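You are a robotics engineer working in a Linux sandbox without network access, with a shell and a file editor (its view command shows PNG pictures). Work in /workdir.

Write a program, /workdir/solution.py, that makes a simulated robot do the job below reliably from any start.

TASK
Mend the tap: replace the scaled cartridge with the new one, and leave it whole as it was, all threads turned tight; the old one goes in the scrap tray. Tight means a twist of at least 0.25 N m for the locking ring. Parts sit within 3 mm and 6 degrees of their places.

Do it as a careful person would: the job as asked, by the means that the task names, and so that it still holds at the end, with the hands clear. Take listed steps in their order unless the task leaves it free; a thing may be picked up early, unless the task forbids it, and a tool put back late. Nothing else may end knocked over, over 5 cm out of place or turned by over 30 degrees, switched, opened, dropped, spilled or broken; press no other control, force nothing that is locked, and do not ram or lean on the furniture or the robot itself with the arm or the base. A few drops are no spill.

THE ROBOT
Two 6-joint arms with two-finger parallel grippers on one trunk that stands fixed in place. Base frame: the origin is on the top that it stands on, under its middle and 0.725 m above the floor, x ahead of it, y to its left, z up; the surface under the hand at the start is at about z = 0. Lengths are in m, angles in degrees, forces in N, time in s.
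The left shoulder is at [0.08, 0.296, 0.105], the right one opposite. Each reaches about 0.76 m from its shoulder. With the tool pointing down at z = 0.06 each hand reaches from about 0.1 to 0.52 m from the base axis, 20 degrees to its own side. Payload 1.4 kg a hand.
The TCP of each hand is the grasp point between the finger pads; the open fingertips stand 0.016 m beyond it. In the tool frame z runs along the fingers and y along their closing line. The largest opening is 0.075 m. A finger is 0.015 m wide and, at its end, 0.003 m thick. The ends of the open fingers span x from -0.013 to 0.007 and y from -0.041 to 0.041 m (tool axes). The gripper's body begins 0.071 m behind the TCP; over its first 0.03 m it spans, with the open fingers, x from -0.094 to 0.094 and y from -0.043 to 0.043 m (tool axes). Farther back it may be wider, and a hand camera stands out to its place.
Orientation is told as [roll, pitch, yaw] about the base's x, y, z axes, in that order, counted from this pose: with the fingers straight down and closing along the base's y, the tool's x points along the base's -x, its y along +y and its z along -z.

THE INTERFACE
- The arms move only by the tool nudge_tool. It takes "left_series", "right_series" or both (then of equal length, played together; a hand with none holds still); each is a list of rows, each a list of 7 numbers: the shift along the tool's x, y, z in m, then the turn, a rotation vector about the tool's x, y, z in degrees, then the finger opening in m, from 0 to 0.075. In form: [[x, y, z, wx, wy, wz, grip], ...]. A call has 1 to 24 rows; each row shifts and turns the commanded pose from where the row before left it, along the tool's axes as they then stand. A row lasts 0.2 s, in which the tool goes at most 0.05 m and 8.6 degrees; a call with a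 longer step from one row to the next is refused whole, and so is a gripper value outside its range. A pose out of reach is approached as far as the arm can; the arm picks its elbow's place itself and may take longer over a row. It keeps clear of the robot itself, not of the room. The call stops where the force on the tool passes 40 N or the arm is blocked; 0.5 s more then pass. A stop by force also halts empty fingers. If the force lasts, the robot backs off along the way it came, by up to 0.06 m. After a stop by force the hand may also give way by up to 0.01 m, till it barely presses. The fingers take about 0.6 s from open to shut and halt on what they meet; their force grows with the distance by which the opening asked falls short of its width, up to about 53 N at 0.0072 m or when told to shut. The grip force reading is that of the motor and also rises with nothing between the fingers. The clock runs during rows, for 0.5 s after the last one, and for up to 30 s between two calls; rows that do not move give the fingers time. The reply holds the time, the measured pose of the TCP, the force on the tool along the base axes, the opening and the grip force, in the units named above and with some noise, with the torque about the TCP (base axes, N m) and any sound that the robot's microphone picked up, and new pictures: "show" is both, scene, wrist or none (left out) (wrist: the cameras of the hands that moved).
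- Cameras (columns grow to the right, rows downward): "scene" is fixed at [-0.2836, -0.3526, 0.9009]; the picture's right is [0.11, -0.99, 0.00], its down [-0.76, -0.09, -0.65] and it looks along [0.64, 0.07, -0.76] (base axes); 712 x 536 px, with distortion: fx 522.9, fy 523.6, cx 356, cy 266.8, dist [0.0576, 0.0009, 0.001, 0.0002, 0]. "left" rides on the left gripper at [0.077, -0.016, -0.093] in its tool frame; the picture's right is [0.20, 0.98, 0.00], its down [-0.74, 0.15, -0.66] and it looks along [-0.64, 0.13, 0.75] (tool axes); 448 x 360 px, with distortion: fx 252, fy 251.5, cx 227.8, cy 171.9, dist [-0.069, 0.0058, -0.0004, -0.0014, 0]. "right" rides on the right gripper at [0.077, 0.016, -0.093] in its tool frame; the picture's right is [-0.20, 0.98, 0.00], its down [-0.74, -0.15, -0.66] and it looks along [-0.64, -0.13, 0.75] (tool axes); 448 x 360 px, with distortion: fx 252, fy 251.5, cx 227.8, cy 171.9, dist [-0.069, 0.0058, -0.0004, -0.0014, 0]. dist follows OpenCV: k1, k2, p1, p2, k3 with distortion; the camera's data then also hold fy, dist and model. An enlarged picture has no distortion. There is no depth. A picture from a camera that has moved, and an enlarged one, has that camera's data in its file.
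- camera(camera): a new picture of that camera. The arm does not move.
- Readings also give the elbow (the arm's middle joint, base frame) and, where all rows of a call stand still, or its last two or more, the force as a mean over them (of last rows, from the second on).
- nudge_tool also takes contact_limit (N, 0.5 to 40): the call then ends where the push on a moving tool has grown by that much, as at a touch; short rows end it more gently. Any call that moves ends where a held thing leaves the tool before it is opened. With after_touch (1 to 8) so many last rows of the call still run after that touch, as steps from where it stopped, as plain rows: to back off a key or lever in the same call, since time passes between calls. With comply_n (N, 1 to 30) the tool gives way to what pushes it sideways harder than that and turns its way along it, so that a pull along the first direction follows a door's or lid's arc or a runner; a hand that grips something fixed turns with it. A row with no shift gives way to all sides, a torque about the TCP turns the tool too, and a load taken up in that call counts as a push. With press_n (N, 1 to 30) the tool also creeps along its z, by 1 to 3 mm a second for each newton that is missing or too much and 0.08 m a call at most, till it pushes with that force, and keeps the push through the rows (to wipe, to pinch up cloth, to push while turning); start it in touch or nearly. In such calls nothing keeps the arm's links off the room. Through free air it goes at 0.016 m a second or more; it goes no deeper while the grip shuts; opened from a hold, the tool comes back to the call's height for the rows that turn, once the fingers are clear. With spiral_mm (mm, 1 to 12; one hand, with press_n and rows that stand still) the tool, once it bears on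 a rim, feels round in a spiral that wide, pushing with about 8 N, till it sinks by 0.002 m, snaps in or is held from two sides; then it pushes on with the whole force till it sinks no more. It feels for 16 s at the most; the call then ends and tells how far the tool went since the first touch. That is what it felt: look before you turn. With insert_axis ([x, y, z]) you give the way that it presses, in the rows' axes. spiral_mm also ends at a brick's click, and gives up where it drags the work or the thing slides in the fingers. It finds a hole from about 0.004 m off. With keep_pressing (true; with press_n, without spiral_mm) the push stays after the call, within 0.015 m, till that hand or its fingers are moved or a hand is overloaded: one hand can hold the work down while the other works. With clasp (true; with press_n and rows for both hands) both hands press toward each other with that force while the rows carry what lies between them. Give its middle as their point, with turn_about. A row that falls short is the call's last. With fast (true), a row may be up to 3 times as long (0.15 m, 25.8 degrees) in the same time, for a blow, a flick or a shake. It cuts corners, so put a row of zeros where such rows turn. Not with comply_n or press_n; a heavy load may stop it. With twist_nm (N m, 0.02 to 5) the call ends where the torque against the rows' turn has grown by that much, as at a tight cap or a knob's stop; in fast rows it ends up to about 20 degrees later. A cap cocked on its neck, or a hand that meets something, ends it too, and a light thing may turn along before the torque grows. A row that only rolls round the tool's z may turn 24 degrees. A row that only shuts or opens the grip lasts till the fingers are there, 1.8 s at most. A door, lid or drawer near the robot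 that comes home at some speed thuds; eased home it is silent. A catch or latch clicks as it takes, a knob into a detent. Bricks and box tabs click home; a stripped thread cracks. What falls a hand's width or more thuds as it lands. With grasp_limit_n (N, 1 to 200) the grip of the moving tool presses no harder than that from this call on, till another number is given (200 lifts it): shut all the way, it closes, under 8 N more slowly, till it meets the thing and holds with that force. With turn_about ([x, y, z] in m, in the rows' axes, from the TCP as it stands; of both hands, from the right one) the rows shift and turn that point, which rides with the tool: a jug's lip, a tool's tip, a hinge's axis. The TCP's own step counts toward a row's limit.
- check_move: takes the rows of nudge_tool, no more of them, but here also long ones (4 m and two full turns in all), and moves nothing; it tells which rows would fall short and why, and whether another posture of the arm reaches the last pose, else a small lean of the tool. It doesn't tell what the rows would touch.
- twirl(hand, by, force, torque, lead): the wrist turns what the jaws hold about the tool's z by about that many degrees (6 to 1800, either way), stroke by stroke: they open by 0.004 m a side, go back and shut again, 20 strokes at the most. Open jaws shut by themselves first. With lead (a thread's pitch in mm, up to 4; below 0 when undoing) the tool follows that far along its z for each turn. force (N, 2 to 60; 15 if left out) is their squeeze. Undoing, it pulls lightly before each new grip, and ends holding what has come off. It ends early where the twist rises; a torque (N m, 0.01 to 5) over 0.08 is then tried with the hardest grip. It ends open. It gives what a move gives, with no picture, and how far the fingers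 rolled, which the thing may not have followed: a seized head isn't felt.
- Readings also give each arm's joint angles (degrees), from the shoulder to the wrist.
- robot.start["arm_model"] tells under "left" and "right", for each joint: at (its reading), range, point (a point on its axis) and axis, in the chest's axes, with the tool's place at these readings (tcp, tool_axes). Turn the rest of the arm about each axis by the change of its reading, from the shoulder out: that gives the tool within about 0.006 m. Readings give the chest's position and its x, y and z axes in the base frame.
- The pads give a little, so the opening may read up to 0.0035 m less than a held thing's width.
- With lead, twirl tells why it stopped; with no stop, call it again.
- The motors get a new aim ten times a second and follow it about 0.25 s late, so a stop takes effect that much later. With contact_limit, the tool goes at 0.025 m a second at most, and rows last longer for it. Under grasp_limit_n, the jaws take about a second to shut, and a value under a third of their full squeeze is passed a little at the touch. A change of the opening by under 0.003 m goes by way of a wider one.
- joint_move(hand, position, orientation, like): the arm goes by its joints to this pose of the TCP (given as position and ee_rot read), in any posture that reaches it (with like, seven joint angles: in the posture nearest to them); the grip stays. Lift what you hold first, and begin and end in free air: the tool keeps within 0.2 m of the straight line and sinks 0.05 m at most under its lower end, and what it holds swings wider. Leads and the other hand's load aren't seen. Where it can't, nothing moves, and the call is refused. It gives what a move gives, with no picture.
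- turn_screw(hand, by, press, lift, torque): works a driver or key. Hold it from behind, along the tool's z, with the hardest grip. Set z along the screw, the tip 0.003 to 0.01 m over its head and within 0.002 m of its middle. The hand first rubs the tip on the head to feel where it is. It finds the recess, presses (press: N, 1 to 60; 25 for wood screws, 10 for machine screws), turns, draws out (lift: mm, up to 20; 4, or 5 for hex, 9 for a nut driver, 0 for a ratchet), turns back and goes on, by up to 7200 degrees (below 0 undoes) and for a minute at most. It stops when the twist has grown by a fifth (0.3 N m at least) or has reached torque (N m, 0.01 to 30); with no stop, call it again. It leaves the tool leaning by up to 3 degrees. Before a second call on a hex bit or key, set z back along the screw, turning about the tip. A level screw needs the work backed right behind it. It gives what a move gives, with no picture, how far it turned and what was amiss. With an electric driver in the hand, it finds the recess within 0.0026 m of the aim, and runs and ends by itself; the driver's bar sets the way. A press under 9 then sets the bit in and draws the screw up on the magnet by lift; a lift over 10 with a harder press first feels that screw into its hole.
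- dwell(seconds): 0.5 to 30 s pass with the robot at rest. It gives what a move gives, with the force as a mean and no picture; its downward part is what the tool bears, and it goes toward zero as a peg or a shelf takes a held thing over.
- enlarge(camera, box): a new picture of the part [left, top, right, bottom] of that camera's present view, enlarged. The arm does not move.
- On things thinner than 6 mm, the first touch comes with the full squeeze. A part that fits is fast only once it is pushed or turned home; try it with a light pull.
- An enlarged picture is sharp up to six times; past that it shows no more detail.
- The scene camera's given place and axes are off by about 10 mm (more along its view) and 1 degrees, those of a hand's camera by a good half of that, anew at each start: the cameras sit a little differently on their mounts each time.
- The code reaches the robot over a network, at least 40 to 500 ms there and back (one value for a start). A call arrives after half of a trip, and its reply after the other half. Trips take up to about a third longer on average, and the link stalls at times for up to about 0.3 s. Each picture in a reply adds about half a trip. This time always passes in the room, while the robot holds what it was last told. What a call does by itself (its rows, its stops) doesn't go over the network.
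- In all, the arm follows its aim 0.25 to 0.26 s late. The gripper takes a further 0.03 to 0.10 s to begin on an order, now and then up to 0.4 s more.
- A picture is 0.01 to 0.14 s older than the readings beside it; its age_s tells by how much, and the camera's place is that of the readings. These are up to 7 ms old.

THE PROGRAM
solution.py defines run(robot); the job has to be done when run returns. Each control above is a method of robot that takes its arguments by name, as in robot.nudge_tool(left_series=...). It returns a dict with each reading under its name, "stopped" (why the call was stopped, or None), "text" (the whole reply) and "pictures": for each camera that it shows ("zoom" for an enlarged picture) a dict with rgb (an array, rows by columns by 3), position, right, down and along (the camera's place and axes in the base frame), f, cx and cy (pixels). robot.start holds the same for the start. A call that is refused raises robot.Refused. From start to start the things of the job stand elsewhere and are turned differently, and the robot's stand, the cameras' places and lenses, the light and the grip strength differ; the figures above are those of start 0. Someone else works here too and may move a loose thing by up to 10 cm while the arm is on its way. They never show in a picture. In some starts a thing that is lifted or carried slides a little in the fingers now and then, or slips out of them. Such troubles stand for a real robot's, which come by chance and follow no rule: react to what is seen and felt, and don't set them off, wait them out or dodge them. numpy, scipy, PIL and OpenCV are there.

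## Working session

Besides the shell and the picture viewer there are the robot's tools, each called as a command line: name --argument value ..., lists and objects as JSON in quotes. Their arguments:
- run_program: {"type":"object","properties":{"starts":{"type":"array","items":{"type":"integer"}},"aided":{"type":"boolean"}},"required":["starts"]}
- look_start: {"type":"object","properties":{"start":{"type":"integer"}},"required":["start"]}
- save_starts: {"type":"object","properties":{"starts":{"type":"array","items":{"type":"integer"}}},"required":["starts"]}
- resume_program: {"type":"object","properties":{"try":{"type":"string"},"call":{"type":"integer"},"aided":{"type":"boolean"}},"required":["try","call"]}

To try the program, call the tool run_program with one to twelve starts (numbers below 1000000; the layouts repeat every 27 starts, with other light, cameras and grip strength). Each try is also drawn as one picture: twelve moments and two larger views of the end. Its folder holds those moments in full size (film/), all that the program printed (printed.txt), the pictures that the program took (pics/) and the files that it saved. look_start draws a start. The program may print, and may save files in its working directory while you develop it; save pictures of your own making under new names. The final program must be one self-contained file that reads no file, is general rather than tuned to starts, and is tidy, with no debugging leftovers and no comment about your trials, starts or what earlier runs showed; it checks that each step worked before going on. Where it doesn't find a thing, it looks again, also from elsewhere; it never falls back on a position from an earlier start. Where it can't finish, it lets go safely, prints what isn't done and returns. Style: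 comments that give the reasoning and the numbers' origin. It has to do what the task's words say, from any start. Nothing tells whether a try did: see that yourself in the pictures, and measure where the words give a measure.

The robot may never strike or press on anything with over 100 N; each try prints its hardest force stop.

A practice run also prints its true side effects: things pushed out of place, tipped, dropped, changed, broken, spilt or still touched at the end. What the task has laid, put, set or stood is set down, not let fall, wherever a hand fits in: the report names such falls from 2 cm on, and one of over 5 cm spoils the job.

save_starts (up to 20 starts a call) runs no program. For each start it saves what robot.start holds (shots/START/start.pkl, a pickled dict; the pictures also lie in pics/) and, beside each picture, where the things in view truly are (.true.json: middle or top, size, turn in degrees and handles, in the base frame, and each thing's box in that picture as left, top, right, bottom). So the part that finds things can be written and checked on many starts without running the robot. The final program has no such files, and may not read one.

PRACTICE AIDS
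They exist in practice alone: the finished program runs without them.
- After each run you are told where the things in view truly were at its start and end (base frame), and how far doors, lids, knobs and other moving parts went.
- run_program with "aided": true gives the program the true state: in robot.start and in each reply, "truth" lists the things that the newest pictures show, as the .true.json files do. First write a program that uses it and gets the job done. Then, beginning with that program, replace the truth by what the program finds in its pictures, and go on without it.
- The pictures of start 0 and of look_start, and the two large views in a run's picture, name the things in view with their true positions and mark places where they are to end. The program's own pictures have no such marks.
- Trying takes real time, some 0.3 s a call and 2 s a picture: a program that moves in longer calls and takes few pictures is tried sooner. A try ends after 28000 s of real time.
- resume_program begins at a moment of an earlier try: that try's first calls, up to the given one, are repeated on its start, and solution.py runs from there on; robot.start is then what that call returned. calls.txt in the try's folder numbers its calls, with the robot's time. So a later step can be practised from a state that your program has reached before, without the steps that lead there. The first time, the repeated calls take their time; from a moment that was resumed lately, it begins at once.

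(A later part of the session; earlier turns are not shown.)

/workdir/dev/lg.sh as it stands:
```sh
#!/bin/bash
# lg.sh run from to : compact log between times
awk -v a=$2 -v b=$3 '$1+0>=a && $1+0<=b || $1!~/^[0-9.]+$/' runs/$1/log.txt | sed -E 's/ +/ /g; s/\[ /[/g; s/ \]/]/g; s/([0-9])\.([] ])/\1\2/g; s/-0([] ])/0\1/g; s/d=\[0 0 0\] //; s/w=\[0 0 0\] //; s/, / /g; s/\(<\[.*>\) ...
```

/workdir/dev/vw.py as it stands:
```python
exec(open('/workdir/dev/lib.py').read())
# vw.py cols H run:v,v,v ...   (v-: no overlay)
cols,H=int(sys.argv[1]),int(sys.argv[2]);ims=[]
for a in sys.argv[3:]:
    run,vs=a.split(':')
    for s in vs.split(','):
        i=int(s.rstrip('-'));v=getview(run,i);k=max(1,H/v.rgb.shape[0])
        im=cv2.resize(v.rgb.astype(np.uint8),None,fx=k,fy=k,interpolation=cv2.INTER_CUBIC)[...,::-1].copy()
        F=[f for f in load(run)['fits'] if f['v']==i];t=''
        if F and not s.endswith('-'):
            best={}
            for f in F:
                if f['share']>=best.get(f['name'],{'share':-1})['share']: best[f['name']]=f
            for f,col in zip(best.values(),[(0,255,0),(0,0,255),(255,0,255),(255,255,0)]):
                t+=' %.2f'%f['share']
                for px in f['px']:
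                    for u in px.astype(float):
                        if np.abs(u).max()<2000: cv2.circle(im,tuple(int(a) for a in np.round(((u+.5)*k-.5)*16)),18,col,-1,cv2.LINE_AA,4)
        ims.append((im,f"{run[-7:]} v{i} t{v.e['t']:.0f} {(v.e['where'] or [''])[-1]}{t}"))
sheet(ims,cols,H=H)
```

```bash
cd /workdir; dev/lg.sh 015_start18 0 130 230 | cut -c1-230 | head -150
```

```text
 0.0 FIND_TAP
 0.0 SEE_TAP scene
 0.0 seek v1 0.12/11 [7.7 6.7 1.2][0 -0.2 18.4] -> <[395.5 300.7 1.2][0 -0.2 -1.6]>
 0.0 fit v1 0.08/16 [0 0 0.2][-0.7 -0.2 0] -> <[395.5 300.7 1.4][-0.7 -0.3 -1.5]>
 0.0 seek v1 0.10/13 [-7.2 -5.3 2.2][0 0.1 18.3] -> <[394.6 299.5 2.2][0 0.1 178.3]>
 0.0 fit v1 0.06/14 [0 -0.2 0.3][0.3 0.3 0] -> <[394.6 299.7 2.5][0.3 0.5 178.3]>
 0.0 seek v2 0.80/64 [-1.1 3 -1.5][0.2 -0.4 8.7] -> <[267.1 -55.4 -1.5][0.2 -0.4 -89.3]>
 0.0 fit v2 0.79/150 [2 -2 3][-0.3 -0.1 0.1] -> <[265.1 -57.4 1.5][-0.1 -0.5 -89.1]>
 0.0 seek v2 0.73/89 [-0.2 -2.1 0.2][-0.1 0.4 8.8] -> <[266 -56.5 0.2][-0.1 0.4 90.8]>
 0.0 fit v2 0.51/114 [-1.2 1.2 1.7][0.2 0.1 0.1] -> <[264.8 -57.7 1.9][0.1 0.6 90.9]>
 0.0 = <[265.1 -57.4 1.5][-0.1 -0.5 -89.1]>
 0.0 HOVER right [265.1 -57.4 1.5]
 0.0 LOOKOUT left 0
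 9.3 #4 l 6r d=[152.1 3.1 -78.8] w=[-0.3 -14.7 -0.1] g=75 -> p=[242.7 300.7 164.8] e=[-0.1 -13.8 0.1] F=[1.7 -1.2 -0.1] Tz=0.0 o=75.1
 9.3 CALIBRATE
 9.3 seek v3 1.00/73 [-25.2 13.7 22.3][-0.1 0 0] -> <[-7.2 10 1.2][-0.1 0 0]>
 13.5 #7 r 13r d=[89.4 215.1 -60] w=[-9.9 -11.4 -47.9] g=75 -> p=[225.3 -103.2 163.1] e=[0.1 -10.3 49.5] F=[-0.6 -1.5 -2.4] Tz=0.03 o=74.9
 13.5 CALIBRATE
 13.5 seek v4 0.96/65 [-12.4 -7 15.5][-0.1 0.2 0.1] -> <[5.6 -3.3 -5.6][-0.1 0.2 0.1]>
 13.5 SEE_TAP right
 13.5 seek v6 0.97/69 [0.9 -1 5.6][0.5 1.4 6.5] -> <[274 -36.8 5.6][0.6 1.4 -85.5]>
 13.5 fit v6 0.86/122 [-0.1 0.2 -0.4][0.3 -0.1 0] -> <[274.2 -36.7 5.2][0.9 1.3 -85.5]>
 13.5 seek v6 0.79/93 [-0.7 0.6 4.7][-0.9 -1.1 6.5] -> <[274.4 -36.7 4.7][-0.9 -1 94.5]>
 13.5 fit v6 0.69/124 [-0.1 0.1 0.2][0 0 0] -> <[274.2 -36.7 4.9][-0.9 -1 94.5]>
 13.5 = <[274.2 -36.7 4.9][-0.9 -1 94.5]>
 13.5 SEE_ON_TAP handle
 13.5 seek v7 0.79/93 [0.1 0.1 0][0.1 0 0] -> <[274.2 -36.7 4.9][-0.8 -1 94.5]>
 13.5 seek v7 seated 0.65/34 [-0.2 0 -11.8][-0.1 -0.2 10.4] -> <[273 -38.5 94.1][-0.9 -1.2 92.9]>
 13.5 = <[-0.2 0 89.2][-0.1 -0.2 -1.6]>
 13.5 SEARCH new cartridge
 13.5 SEE_LOOSE scene new cartridge
 13.5 seek v9 new_cartridge 1.00/108 [-2.5 -2.5 -2][-0.8 0.1 0] -> <[347.5 302.5 -2][-0.8 0.1 0]>
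 13.5 FIND_TRAY
 13.5 SEE_TRAY . 0.6
 13.5 STRIP handle
 13.5 FETCH right handle
 13.5 LOOKOUT left 0
 13.5 CALIBRATE
 13.5 CHOOSE right handle <[273 -38.3 93.9][-0.8 -1 94.5]> 
 13.5 = <[0 0 22][180 0 105]>
 13.5 PICK_UP right handle <[0 0 22][180 0 105]>
 23.2 #16 r 1r g=59 -> p=[225.4 -103.1 163.1] e=[0.1 -10.0 49.5] F=[-1.3 -1.4 -1.3] Tz=0.01 o=58.8
 25.1 #17 r 6r d=[-72.4 19.1 31.5] w=[4.3 7.5 30.1] g=59 -> p=[271.1 -38.9 147.3] e=[1.0 -1.3 20.1] F=[-1.5 -2.2 -2.2] Tz=0.03 o=58.8
 25.1 seek v11 0.80/130 [-6.3 -2.4 -2.4][0.4 -0.4 -0.3] -> <[277.1 -42.7 2.4][-0.4 -1.4 94.2]>
 27.3 #19 r 1r d=[-2 -8.7 4.7] w=[-0.2 0.6 0.9] g=59 -> p=[277.9 -45.5 144.5] e=[1.1 -0.8 18.8] F=[-0.6 -0.1 0.6] Tz=-0.03 o=58.8
 27.3 seek v12 0.79/125 [-0.5 0.7 0.1][-0.1 -0.1 0] -> <[276.4 -43.3 2.5][-0.5 -1.5 94.2]>
 29.5 #21 r 1r d=[2.9 -0.5 17.2] w=[-0.3 0 -0.4] g=59 -> p=[276 -47.3 122.6] e=[1.0 -0.2 19.4] F=[2.3 2.9 1.9] Tz=-0.02 o=58.8
 30.3 #22 r 1r d=[0.1 0.9 -4.8] w=[-0.3 -0.6 0.2] g=59 -> p=[274.9 -47.4 126.5] e=[1.2 -0.6 19.0] F=[-1.5 -0.3 -2.0] Tz=0.01 o=58.8
 30.3 seek v13 0.79/126 [0.2 0.8 0.4][0 -0.1 0.1] -> <[275.7 -43.1 2.9][-0.5 -1.5 94.3]>
 32.4 #24 r 1r d=[-0.3 0.8 12.9] w=[-0.2 -0.2 -0.3] g=59 -> p=[276.2 -45.1 115.8] e=[1.5 -1.4 19.1] F=[0.8 1.4 0.6] Tz=0.02 o=58.8
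 33.2 #25 r 1r d=[1.6 -0.6 1.9] w=[0.2 0.5 -0.2] g=59 -> p=[275.4 -45.3 115.8] e=[1.4 -1.2 19.4] F=[0.6 -0.3 -0.4] Tz=0.01 o=58.8
 33.2 seek v14 0.76/122 [0.5 0.8 0][0 0.1 0.2] -> <[274.8 -42.7 2.9][-0.5 -1.4 94.5]>
 35.4 #27 r 1r d=[1.2 0.1 2.2] w=[0.2 0.3 -0.1] g=59 -> p=[273.3 -47.2 112.5] e=[1.2 -0.7 19.4] F=[0.5 1.2 -0.5] Tz=-0.01 o=58.8
 36.2 #28 r 1r d=[-1.3 1.3 -1.3] w=[-0.1 -0.2 -0.1] g=59 -> p=[273.1 -47.3 112.8] e=[1.1 -0.6 19.4] F=[0.0 -0.5 -0.1] Tz=-0.01 o=58.8
 36.2 seek v15 0.74/117 [0.1 0.3 0.1][0.1 -0.1 0] -> <[274.5 -42.7 3][-0.4 -1.5 94.5]>
 38.9 #30 r 1r g=0 gl30 -> p=[274 -45.9 113.6] e=[1.5 -0.8 19.4] F=[-0.4 -1.1 -0.6] Tz=-0.09 o=43.2
 38.9 LIFT_OFF 0.116
 40.5 #31 r 4r d=[0 0.1 -26.2] g=0 -> p=[273.4 -47.1 136.3] e=[1.3 -0.5 19.7] F=[-4.0 -3.0 -3.7] Tz=0.0 o=43.2 heard: pop
 40.5 fit v16 handle 0.30/26 [-0.4 1.2 -0.3][-1.9 -0.4 0.5] -> <[273.9 -46.2 116.4][-2.4 -2 95.3]>
 40.5 seek v16 handle 0.28/23 [0 0 24.4][9.5 2.6 0.8] -> <[274.9 -46.3 141.2][9 1 95.8]>
 40.5 = False
 40.5 PARK right (right)
 40.5 LOOKOUT left 0
 40.5 CALIBRATE
 40.5 FREE_SPOT (right) handle ()
 40.5 = [315 -210 0]
 40.5 SET_DOWN right [315 -210 0] wood
 44.8 #34 r 9r d=[15.2 -165.8 -40.1] w=[1.4 -9.4 -0.5] g=0 -> p=[313.2 -210.1 164.1] e=[0.1 -10.1 19.3] F=[-3.0 -0.2 -3.2] Tz=0.0 o=43.2
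 44.8 = False
 44.8 FREE_SPOT (right) handle ([315 -210 0])
 44.8 = [325 -250 0]
 44.8 SET_DOWN right [325 -250 0] wood
 46.3 #37 r 2r d=[1.7 -41.6 -1] w=[1.5 0.1 8.5] g=0 -> p=[323.7 -250.4 166] e=[-0.1 -9.9 10.9] F=[-3.6 -0.8 -3.5] Tz=-0.01 o=43.2
 46.3 = False
 46.3 FREE_SPOT (right) handle ([315 -210 0],[325 -250 0])
 46.3 = [330 -290 0]
 46.3 SET_DOWN right [330 -290 0] wood
 48.2 #40 r 2r d=[1.7 -40 1] w=[1.4 -0.1 8.7] g=0 -> p=[328.3 -291.8 165.8] e=[0.1 -9.9 2.1] F=[-2.2 0.2 -2.1] Tz=-0.06 o=43.2
 48.2 = False
 48.2 FREE_SPOT (right) handle ([315 -210 0],[325 -250 0],[330 -290 0])
 48.2 = [355 -195 0]
 48.2 SET_DOWN right [355 -195 0] wood
 50.9 #43 r 6r d=[-38.3 77.9 9.1] w=[-3.6 -0.1 -17.1] g=0 -> p=[353.3 -195.5 165.2] e=[0.3 -10.3 19.4] F=[-4.2 -0.7 -3.7] Tz=-0.06 o=43.2
 50.9 = False
 50.9 FREE_SPOT (right) handle ([315 -210 0],[325 -250 0],[330 -290 0],[355 -195 0])
 50.9 = [285 -240 0]
 50.9 SET_DOWN right [285 -240 0] wood
 53.1 #46 r 2r d=[79.3 -20.9 -14] w=[1 0.3 4.4] g=0 -> p=[284.1 -238.9 163.6] e=[-0.1 -9.8 15.2] F=[0.9 0.5 0.5] Tz=-0.01 o=43.2
 53.1 = False
 53.1 FREE_SPOT (right) handle ([315 -210 0],[325 -250 0],[330 -290 0],[355 -195 0])
 53.1 = [330 -330 0]
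 53.1 SET_DOWN right [330 -330 0] wood
 55.4 #49 r 5r d=[-32.1 -88.3 4.8] w=[4.3 -0.3 21.2] g=0 -> p=[327.1 -329.7 166.3] e=[0.2 -10.1 -6.5] F=[-3.7 0.4 -4.4] Tz=-0.01 o=43.2
 55.4 = False
 55.4 FREE_SPOT (right) handle ([315 -210 0],[325 -250 0],[330 -290 0],[355 -195 0])
 55.4 = [365 -235 0]
 55.4 SET_DOWN right [365 -235 0] wood
 58.1 #52 r 6r d=[-35 80.3 8.9] w=[-3.8 0 -18.2] g=0 -> p=[363.1 -235.5 164.9] e=[0.2 -10.3 11.8] F=[-3.1 -1.5 -3.3] Tz=-0.05 o=43.2
 58.1 = False
 58.1 FREE_SPOT (right) handle ([315 -210 0],[325 -250 0],[330 -290 0],[355 -195 0])
 58.1 = [290 -280 0]
 58.1 SET_DOWN right [290 -280 0] wood
 60.0 #55 r 2r d=[80 -30.9 -14.5] w=[1.3 0.1 6.8] g=0 -> p=[289.3 -277.9 167] e=[-0.2 -9.7 5.3] F=[1.7 0.8 0.6] Tz=-0.01 o=43.2
 60.0 = False
 60.0 FREE_SPOT (right) handle ([315 -210 0],[325 -250 0],[330 -290 0],[355 -195 0])
 60.0 = [370 -275 0]
 60.0 SET_DOWN right [370 -275 0] wood
 61.8 #58 r 2r d=[-78 -3.4 15] w=[-0.1 -0.4 0.6] g=0 -> p=[366 -277.7 163] e=[-0.1 -10.3 4.5] F=[-3.5 -0.6 -2.3] Tz=-0.01 o=43.1
 61.8 = False
 61.8 FREE_SPOT (right) handle ([315 -210 0],[325 -250 0],[330 -290 0],[355 -195 0])
 61.8 = [290 -325 0]
 61.8 SET_DOWN right [290 -325 0] wood
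 63.9 #61 r 3r d=[77.6 -45.5 -15.6] w=[1.8 0.4 10.6] g=0 -> p=[291.9 -325.4 166.1] e=[0.0 -9.9 -6.0] F=[1.7 -0.4 0.3] Tz=0.0 o=43.1
 63.9 = False
 63.9 FREE_SPOT (right) handle ([315 -210 0],[325 -250 0],[330 -290 0],[355 -195 0])
 63.9 = [340 -370 0]
 63.9 SET_DOWN right [340 -370 0] wood
 65.5 #64 r 2r d=[-50.6 -37.2 10.3] w=[1.3 -0.2 8] g=0 -> p=[335.7 -368 163.7] e=[0.3 -10.1 -14.0] F=[-2.3 0.3 -3.4] Tz=0.01 o=43.1
 65.5 = False
 65.5 FREE_SPOT (right) handle ([315 -210 0],[325 -250 0],[330 -290 0],[355 -195 0])
 65.5 = [390 -175 0]
 65.5 SET_DOWN right [390 -175 0] wood
 68.8 #67 r 9r d=[-55.9 151.1 10.5] w=[-7.1 0.1 -34.1] g=0 -> p=[387.3 -178 167] e=[0.2 -10.6 20.3] F=[-3.7 -2.1 -2.5] Tz=0.07 o=43.1
 68.8 = False
 68.8 FREE_SPOT (right) handle ([315 -210 0],[325 -250 0],[330 -290 0],[355 -195 0])
 68.8 = [370 -320 0]
 68.8 SET_DOWN right [370 -320 0] wood
 72.1 #70 r 8r d=[47 -105.2 -6.5] w=[5.1 0.5 23.5] g=0 -> p=[370.1 -317.9 165.1] e=[-0.3 -9.8 -3.5] F=[-3.2 0.7 -3.5] Tz=0.0 o=43.1
 72.1 = False
 72.1 FREE_SPOT (right) handle ([315 -210 0],[325 -250 0],[330 -290 0],[355 -195 0])
 72.1 = [400 -215 0]
 72.1 SET_DOWN right [400 -215 0] wood
 75.3 #73 r 8r d=[-33.1 75.7 7.9] w=[-4 -0.2 -17.2] g=0 -> p=[400 -216.3 164.1] e=[0.2 -9.9 13.7] F=[-4.1 -1.1 -4.9] Tz=0.02 o=43.1
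 75.3 = False
 75.3 FREE_SPOT (right) handle ([315 -210 0],[325 -250 0],[330 -290 0],[355 -195 0])
 75.3 = [320 -170 0]
 75.3 SET_DOWN right [320 -170 0] wood
 77.9 #76 r 4r d=[61.7 69.1 -11.3] w=[-2 -0.1 -12.6] g=0 -> p=[318.2 -170.6 165.6] e=[0.1 -9.7 26.4] F=[-1.8 -1.2 -3.7] Tz=-0.05 o=43.1
 77.9 = False
 77.9 FREE_SPOT (right) handle ([315 -210 0],[325 -250 0],[330 -290 0],[355 -195 0])
 77.9 = [250 -275 0]
 77.9 SET_DOWN right [250 -275 0] wood
 80.6 #79 r 7r d=[100.3 -64 -18.2] w=[4.1 -0.4 18.6] g=0 -> p=[247.9 -273.8 165.1] e=[-0.2 -10.4 8.0] F=[-2.0 -0.4 -4.1] Tz=0.04 o=43.1
 80.6 = False
 80.6 FREE_SPOT (right) handle ([315 -210 0],[325 -250 0],[330 -290 0],[355 -195 0])
 80.6 = [275 -200 0]
 80.6 SET_DOWN right [275 -200 0] wood
 83.8 #82 r 6r d=[-42 56.6 8.4] w=[-3.8 0.3 -16.7] g=0 -> p=[271.4 -201 164.7] e=[0.3 -10.2 24.7] F=[2.3 0.8 0.4] Tz=0.06 o=12.2 heard: thud STOP6
 83.8 PRINT Trouble: the handle slipped.
 83.8 RECOVER handle
```

```bash
cd /workdir; python3 dev/vw.py 3 400 015_start18:2,5-,6,7,11,16; dev/lg.sh 015_start18 83 130 200 | head -60
```

```text
 83.8 #82 r 6r d=[-42 56.6 8.4] w=[-3.8 0.3 -16.7] g=0 -> p=[271.4 -201 164.7] e=[0.3 -10.2 24.7] F=[2.3 0.8 0.4] Tz=0.06 o=12.2 heard: thud STOP6
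 83.8 PRINT Trouble: the handle slipped.
 83.8 RECOVER handle
 85.5 #83 r 5r g=0 -> p=[271.5 -201.1 164.6] e=[0.2 -10.2 24.7] F=[0.4 0.1 -0.4] Tz=0.02 o=0.7
 86.7 #84 r 1r g=58 -> p=[271.4 -201.1 164.6] e=[0.2 -10.2 24.7] F=[0.6 1.1 0.6] Tz=-0.03 o=57.5
 87.8 #85 r 2r g=58 -> p=[271.4 -201.1 164.6] e=[0.2 -10.2 24.7] F=[0.7 0.0 1.2] Tz=0.0 o=57.5
 87.8 STRIP handle
 87.8 FETCH right handle
 87.8 LOCATE right handle
 87.8 HOVER right [271.5 -201.1 0]
 87.8 LOOKOUT left 0
 87.8 CALIBRATE
 89.0 #87 r 2r d=[58.9 -0.3 -11] w=[0.1 0.2 -0.3] g=58 -> p=[219 -225.8 165.5] e=[0.1 -9.9 25.0] F=[0.1 0.2 1.1] Tz=0.0 o=57.5
 89.0 CALIBRATE
 89.0 SEE_LOOSE right handle
 89.0 seek v34 handle 0.23/24 [6.5 28.3 1.6][-0.1 -0.4 -160.4] -> <[278.2 -172.6 3][-0.6 1.2 -160.4]>
 89.0 seek v34 handle 0.32/30 [-5.9 33.6 2.1][0.6 0.2 175.1] -> <[277.2 -167.8 26.6][-178.6 -0.7 4.9]>
 89.0 seek v35 handle 0.39/41 [-5.9 3.1 -0.8][-0.5 -0.6 -0.1] -> <[339.4 -246.6 -0.3][0.5 -1.9 -0.1]>
 89.0 seek v35 handle 0.77/59 [6.3 2.7 4.1][0.2 0 -67.8] -> <[338.5 -247.5 23.3][-179 1.3 -112.2]>
 89.0 HOVER right [338.9 -247.3 0]
 89.0 LOOKOUT left 0
 89.0 CALIBRATE
 94.0 #92 r 2r d=[-44.4 -53 8.6] w=[2.6 -0.2 14.1] g=58 -> p=[275.2 -260 164.1] e=[0.0 -10.3 11.3] F=[-2.7 -0.3 -2.5] Tz=0.02 o=57.5
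 94.0 CALIBRATE
 94.0 SEE_LOOSE right handle
 94.0 seek v37 handle 0.39/42 [-3.6 -7.7 -2.2][0.6 1.4 -170.8] -> <[335.6 -254.7 -1.8][-1.7 1.9 -170.8]>
 94.0 seek v37 handle 0.77/71 [4.6 -7.4 5.1][1.1 0.2 -71.3] -> <[334.1 -254.9 22.3][-178.5 0.6 -108.7]>
 94.0 CHOOSE right handle <[334.1 -254.9 22.3][-178.5 0.6 -108.7]> 
 94.0 = <[-3.2 0 -3.8][-36 18.7 -66.1]>
 94.0 PICK_UP right handle <[-3.2 0 -3.8][-36 18.7 -66.1]>
 97.4 #96 r 1r g=59 -> p=[275.8 -260.1 164.2] e=[0.0 -10.3 11.0] F=[-0.8 1.6 -0.3] Tz=0.0 o=59.7
 99.5 #97 r 7r d=[24.9 -4.2 109.2] w=[0.1 -31.3 -0.1] g=59 -> p=[336.4 -255.7 51.8] e=[-0.6 -41.9 11.2] F=[0.9 0.3 1.5] Tz=-0.01 o=59.7
 99.5 TRACK_LOOSE right handle
 99.5 seek v38 handle 0.71/51 [7.4 6.1 -9.3][0.5 0.4 5.7] -> <[325.7 -259.9 31.3][-178 0.4 -114.4]>
 100.8 #99 r 1r d=[6.3 -2 -10.1] w=[3.6 -0.1 3.7] g=59 -> p=[327 -259.5 52.3] e=[-0.6 -41.8 6.8] F=[1.6 -0.5 0.3] Tz=0.03 o=59.7
 100.8 TRACK_LOOSE right handle
 100.8 seek v39 handle 0.76/51 [-1.8 1.1 0.3][0.2 0.8 -5.1] -> <[325.4 -257.8 31][-177.7 -0.6 -109.4]>
 102.2 #101 r 1r d=[9.6 1.7 8.7] w=[-2 0.1 -4.1] g=59 -> p=[324.2 -259 40.1] e=[-2.4 -41.7 11.2] F=[-0.2 0.7 2.0] Tz=-0.02 o=59.7
 102.2 TRACK_LOOSE right handle
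 102.2 seek v40 handle 0.85/55 [-0.5 0 0.1][0.5 0.3 0.9] -> <[325.5 -257.4 30.9][-177.3 -0.8 -110.4]>
 103.7 #103 r 1r d=[8.8 1.3 12.1] w=[0.2 -0.1 -0.2] g=59 -> p=[325.2 -257.3 24.7] e=[-2.6 -41.9 11.5] F=[-0.2 -0.4 1.1] Tz=-0.02 o=59.7
 104.5 #104 r 1r d=[-1.1 -0.4 -0.5] w=[0.2 0 0] g=59 -> p=[325.1 -258.2 23.7] e=[-2.9 -41.6 11.9] F=[-0.7 -1.0 0.9] Tz=-0.01 o=59.7
 104.5 TRACK_LOOSE right handle
 104.5 seek v41 handle 0.81/52 [-0.2 1.7 -0.4][0.3 0.4 0.1] -> <[324 -256.6 31.2][-176.9 -1.3 -110.5]>
 105.9 #106 r 1r d=[-0.9 1.3 -2.1] w=[0.7 -0.3 0.1] g=59 -> p=[325 -256.3 24.4] e=[-3.4 -41.8 11.9] F=[0.7 -1.6 -0.3] Tz=0.07 o=59.7
 106.8 #107 r 1r d=[-0.5 -0.4 -1.9] w=[0.1 -0.2 0] g=59 -> p=[323.6 -256.6 26.3] e=[-3.4 -41.9 11.9] F=[1.1 -0.4 -0.6] Tz=-0.01 o=59.7
 106.8 TRACK_LOOSE right handle
 106.8 seek v42 handle 0.85/53 [-0.5 -1 0][0.4 -0.1 0.4] -> <[325.1 -256.4 31.2][-176.5 -1.2 -110.8]>
 109.2 #109 r 1r g=0 gl30 -> p=[323.5 -256.6 26.8] e=[-3.7 -41.9 12.0] F=[-0.9 -1.5 0.1] Tz=0.02 o=42.6
 110.6 #110 r 4r d=[-16.7 -1.2 -18.6] g=0 -> p=[317.8 -256.8 45.4] e=[-3.6 -40.2 11.9] F=[-1.8 -0.5 -4.4] Tz=0.03 o=42.6
 111.5 #111 r 1r d=[-8.4 -1.1 -1.2] w=[0 -1.7 0] g=0 -> p=[322 -256.9 51.8] e=[-3.6 -41.4 11.9] F=[1.5 0.5 -1.5] Tz=0.03 o=42.6
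 111.5 fit v43 handle 0.79/37 [0.1 -0.1 0.3][-0.6 0.3 0] -> <[323.6 -256.6 56.8][-177.4 -1.6 -111.1]>
 111.5 seek v43 handle 0.81/39 [-0.9 -1.7 0.8][0.1 0 0] -> <[325.4 -256.2 56.4][-176.7 -1.2 -111]>
 111.5 PARK right (right)
 111.5 LOOKOUT left 0
 111.5 CALIBRATE
 111.5 FREE_SPOT (right) handle ()
 111.5 = [315 -210 0]
 111.5 SET_DOWN right [315 -210 0] wood
 117.2 #114 r 21r d=[-92.9 12 -87.5] w=[-6.5 28.1 -97.4] g=0 -> p=[311.6 -201.4 167.9] e=[-11.6 -0.2 109.4] F=[-2.2 0.4 -3.0] Tz=-0.02 o=42.5
```

View /tmp/m.png

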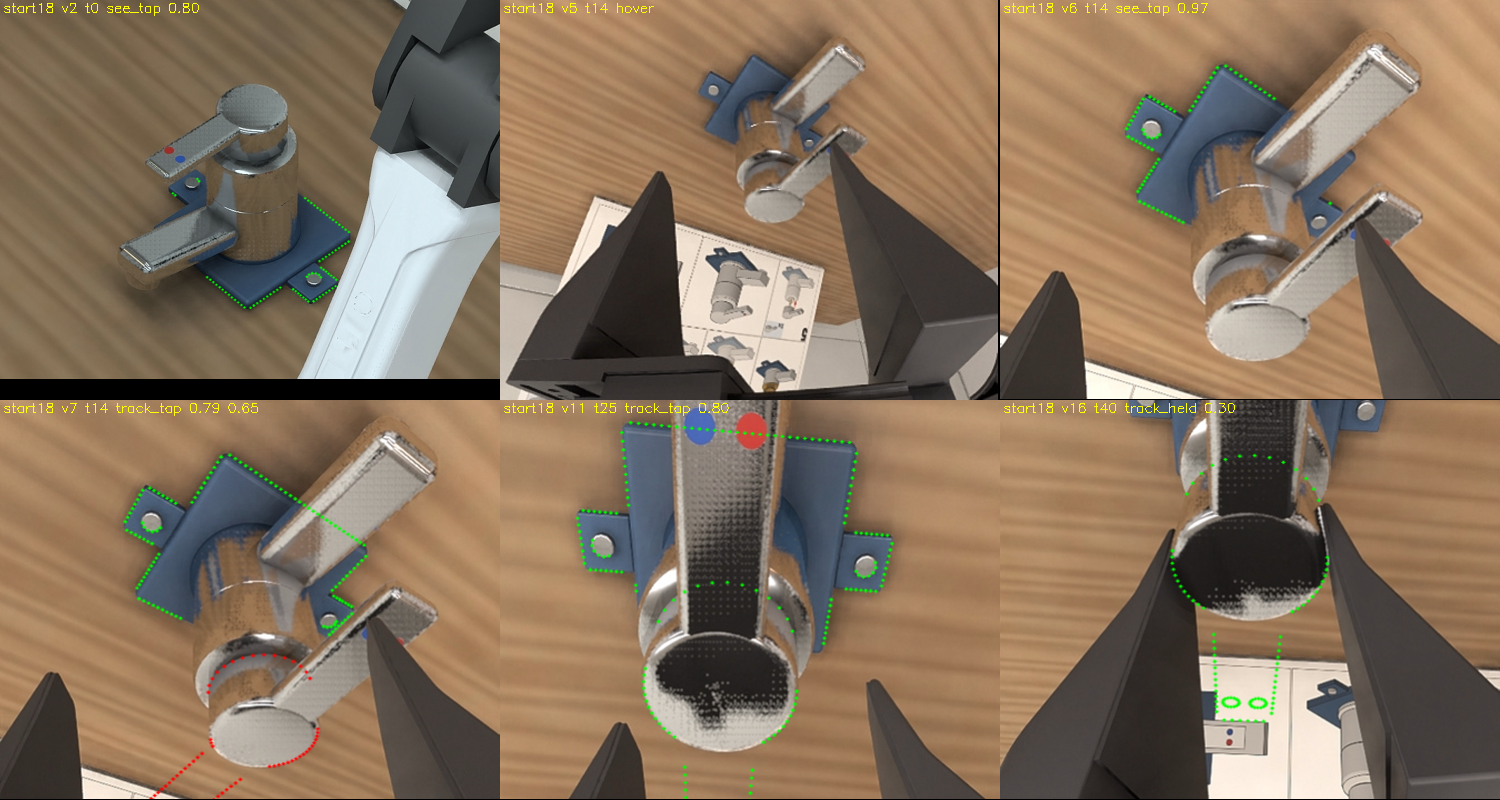

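```bash
cd /workdir; dev/lg.sh 015_start18 111 420 170 | grep -v -E "CALIBRATE|LOOKOUT|seek|#" | head -120
```

```text
 111.5 fit v43 handle 0.79/37 [0.1 -0.1 0.3][-0.6 0.3 0] -> <[323.6 -256.6 56.8][-177.4 -1.6 -111.1]>
 111.5 PARK right (right)
 111.5 FREE_SPOT (right) handle ()
 111.5 = [315 -210 0]
 111.5 SET_DOWN right [315 -210 0] wood
 117.2 fit v45 handle 0.71/34 [-0.9 -1.6 0.2][-1 -0.1 0.6] -> <[308.6 -197 168.5][149.1 -29.7 -8]>
 119.9 fit v46 handle 0.67/32 [0.5 0.5 0.1][0.4 -0.5 0.2] -> <[312.7 -196.4 104.5][104.2 -32.4 10.5]>
 122.1 PRESS [0 0 -1000] 0.05 5
 124.8 LET_GO right
 127.3 STRIP cover dome
 127.3 FETCH right cover dome
 127.3 CHOOSE right cover dome <[274.3 -44.1 55.8][-0.4 -1.5 94.5]> 
 127.3 = <[0 0 24][180 0 120]>
 127.3 PICK_UP right cover dome <[0 0 24][180 0 120]>
 145.4 LIFT_OFF 0.116
 147.8 fit v51 dome 0.88/82 [-0.7 1.5 -0.9][-0.3 -0.3 0] -> <[272.5 -45.9 117.2][-1 -1.6 94.6]>
 147.8 PARK right (right)
 147.8 FREE_SPOT (right) cover dome ()
 147.8 = [325 -340 0]
 147.8 SET_DOWN right [325 -340 0] wood
 152.3 fit v53 dome 0.87/80 [0.1 -0.1 0][-0.1 -0.1 0] -> <[328.4 -339.5 139.3][-9.3 -5.5 52]>
 154.4 fit v54 dome 0.90/84 [-0.1 0 -0.3][0.3 0.2 0.1] -> <[326.1 -339.9 35.1][-1.1 -1.4 51.3]>
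 156.0 PRESS [0 0 -1000] 0.05 5
 158.7 LET_GO right
 161.3 STRIP locking ring
 161.3 FETCH right locking ring
 161.3 CHOOSE right locking ring <[274.6 -44.1 56.9][-0.7 -1.5 94.5]> 
 161.3 = <[0 0 22][180 0 120]>
 161.3 PICK_UP right locking ring <[0 0 22][180 0 120]>
 177.5 UNSCREW
 177.5 REGRIP_RING -100
 180.2 SEE_ON_TAP locking ring
 180.2 = <[0 0 54.1][0.5 -0.8 0]>
 183.9 = 0.0003354
 188.0 REGRIP_RING -100
 191.4 SEE_ON_TAP locking ring
 191.4 = <[0 0 54.9][0.5 -0.8 0]>
 194.1 = 0.001142
 198.2 REGRIP_RING -100
 201.8 SEE_ON_TAP locking ring
 201.8 = <[-0.1 -0.2 55.7][0.4 -0.7 0]>
 206.5 = 0.001872
 210.6 REGRIP_RING -100
 214.2 SEE_ON_TAP locking ring
 214.2 = <[0 0 56.7][0.5 -0.8 0]>
 217.7 = 0.002861
 221.7 REGRIP_RING -100
 225.2 SEE_ON_TAP locking ring
 225.2 = <[-0.1 -0.1 57.4][0.4 -0.8 0]>
 229.1 = 0.003639
 233.2 REGRIP_RING -100
 236.7 SEE_ON_TAP locking ring
 236.7 = <[-0.2 -0.2 58.1][0.5 -0.9 0]>
 239.6 = 0.004256
 243.6 REGRIP_RING -100
 247.1 SEE_ON_TAP locking ring
 247.1 = <[-0.2 -0.1 59][0.5 -0.9 0]>
 251.9 = 0.005205
 256.0 PRESS [-10.5 -23.5 999.7] 0.01 7
 257.6 = False
 257.6 LIFT_OFF 0.116
 259.7 fit v66 ring 0.90/102 [1.1 1.1 -0.8][0.8 -0.9 0] -> <[269.8 -46.9 120.1][1.2 0.9 -65.9]>
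 259.7 PARK right (right)
 259.7 FREE_SPOT (right) locking ring ()
 259.7 = [135 -110 0]
 259.7 SET_DOWN right [135 -110 0] wood
 265.8 fit v68 ring 0.94/106 [0 0.1 0][0.1 0.1 0.1] -> <[138.8 -107.5 144.3][-4.3 8.4 -147.7]>
 268.4 fit v69 ring 0.94/105 [0 0 0][-0.2 0.1 0] -> <[135 -106.9 33.1][-1.3 1.7 -147.8]>
 270.0 PRESS [0 0 -1000] 0.05 5
 272.9 LET_GO right
 275.2 SCRAP scaled cartridge
 275.2 FETCH right scaled cartridge .
 275.2 CHOOSE right scaled cartridge <[272.2 -44.9 46.3][-0.7 -1.3 94.3]> 
 275.2 = <[0 0 39][180 0 135]>
 275.2 PICK_UP right scaled cartridge <[0 0 39][180 0 135]>
 294.8 LIFT_OFF 0.07
 296.4 fit v75 old_cartridge 0.79/64 [-0.4 0.2 -1][0.5 0.4 0.1] -> <[274.9 -44.7 68.6][-0.3 -1.4 94.6]>
 296.4 HOVER right [213.6 -503.4 0]
 302.0 SEE_TRAY . 0.75
 302.0 SET_DOWN right [216.5 -507.2 4] red
 303.5 fit v78 old_cartridge 0.65/52 [0 -0.1 -0.4][0.2 0.2 0] -> <[218.2 -513.5 126.3][-6.2 -6.3 -7.7]>
 305.7 fit v79 old_cartridge 0.65/51 [-0.2 0.1 0.3][-0.2 0.1 0.1] -> <[215.1 -509.9 36.2][-0.9 -1.7 -8.2]>
 308.4 PRESS [0 0 -1000] 0.05 5
 311.2 LET_GO right
 313.9 LOCATE right scaled cartridge
 313.9 HOVER right [216.7 -506.1 0]
 315.5 SEE_LOOSE right scaled cartridge
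 315.5 SEE_TRAY . 0.6
 315.5 REFIT new cartridge
 315.5 FETCH right new cartridge .
 315.5 LOCATE left new cartridge
 315.5 HOVER left [347.5 302.7 0]
 320.8 SEE_LOOSE left new cartridge
 320.8 CHOOSE left new cartridge <[367 312.8 4][1.1 -1 0]> (<[25.1 0 29.9][180 -40 180]>,<[19.5 0 33.8][180 -30 180]>,<[13.3 0 36.6][-180 -20 -180]>,<[6.8 0 38.4][-180 -1
 320.8 = <[0 0 39][-180 0 -180]>
 320.8 PICK_UP left new cartridge <[0 0 39][-180 0 -180]>
 324.8 TRACK_LOOSE left new cartridge
 324.8 PRINT Trouble: the new cartridge is not where it was.
 324.8 RECOVER new cartridge
 327.9 REFIT new cartridge
 327.9 FETCH right new cartridge .
 327.9 LOCATE left new cartridge
 327.9 HOVER left [366.7 312.4 0]
 329.5 SEE_LOOSE left new cartridge
 329.5 CHOOSE left new cartridge <[351 366.4 4.2][1.1 -1.3 0]> (<[25.1 0 29.9][180 -40 180]>,<[19.5 0 33.8][-180 -30 -180]>,<[13.3 0 36.6][-180 -20 -180]>,<[6.8 0 38.4][1
 329.5 = <[0 0 39][-180 0 -165]>
 329.5 PICK_UP left new cartridge <[0 0 39][-180 0 -165]>
 334.4 TRACK_LOOSE left new cartridge
 336.2 TRACK_LOOSE left new cartridge
 338.1 TRACK_LOOSE left new cartridge
 340.5 TRACK_LOOSE left new cartridge
 342.2 TRACK_LOOSE left new cartridge
 345.9 fit v93 new_cartridge 0.90/70 [-0.2 0 0.4][-0.1 -0.1 0] -> <[346.1 364 22.3][1.3 -0.2 -0.3]>
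 345.9 PARK left .
 345.9 FREE_SPOT . new cartridge ()
 345.9 = [165 70 0]
 345.9 SET_DOWN left [165 70 0] wood
 350.7 fit v95 new_cartridge 0.75/58 [-0.2 -0.1 0.4][0.1 -0.1 0.1] -> <[167.7 64.2 128.6][2.6 -9.8 -80.5]>
 353.4 fit v96 new_cartridge 0.87/67 [0.1 0 -0.2][-0.1 0.1 -0.1] -> <[165.5 68 33.6][0 -0.3 -80.8]>
 355.3 PRESS [0 0 -1000] 0.05 5
```

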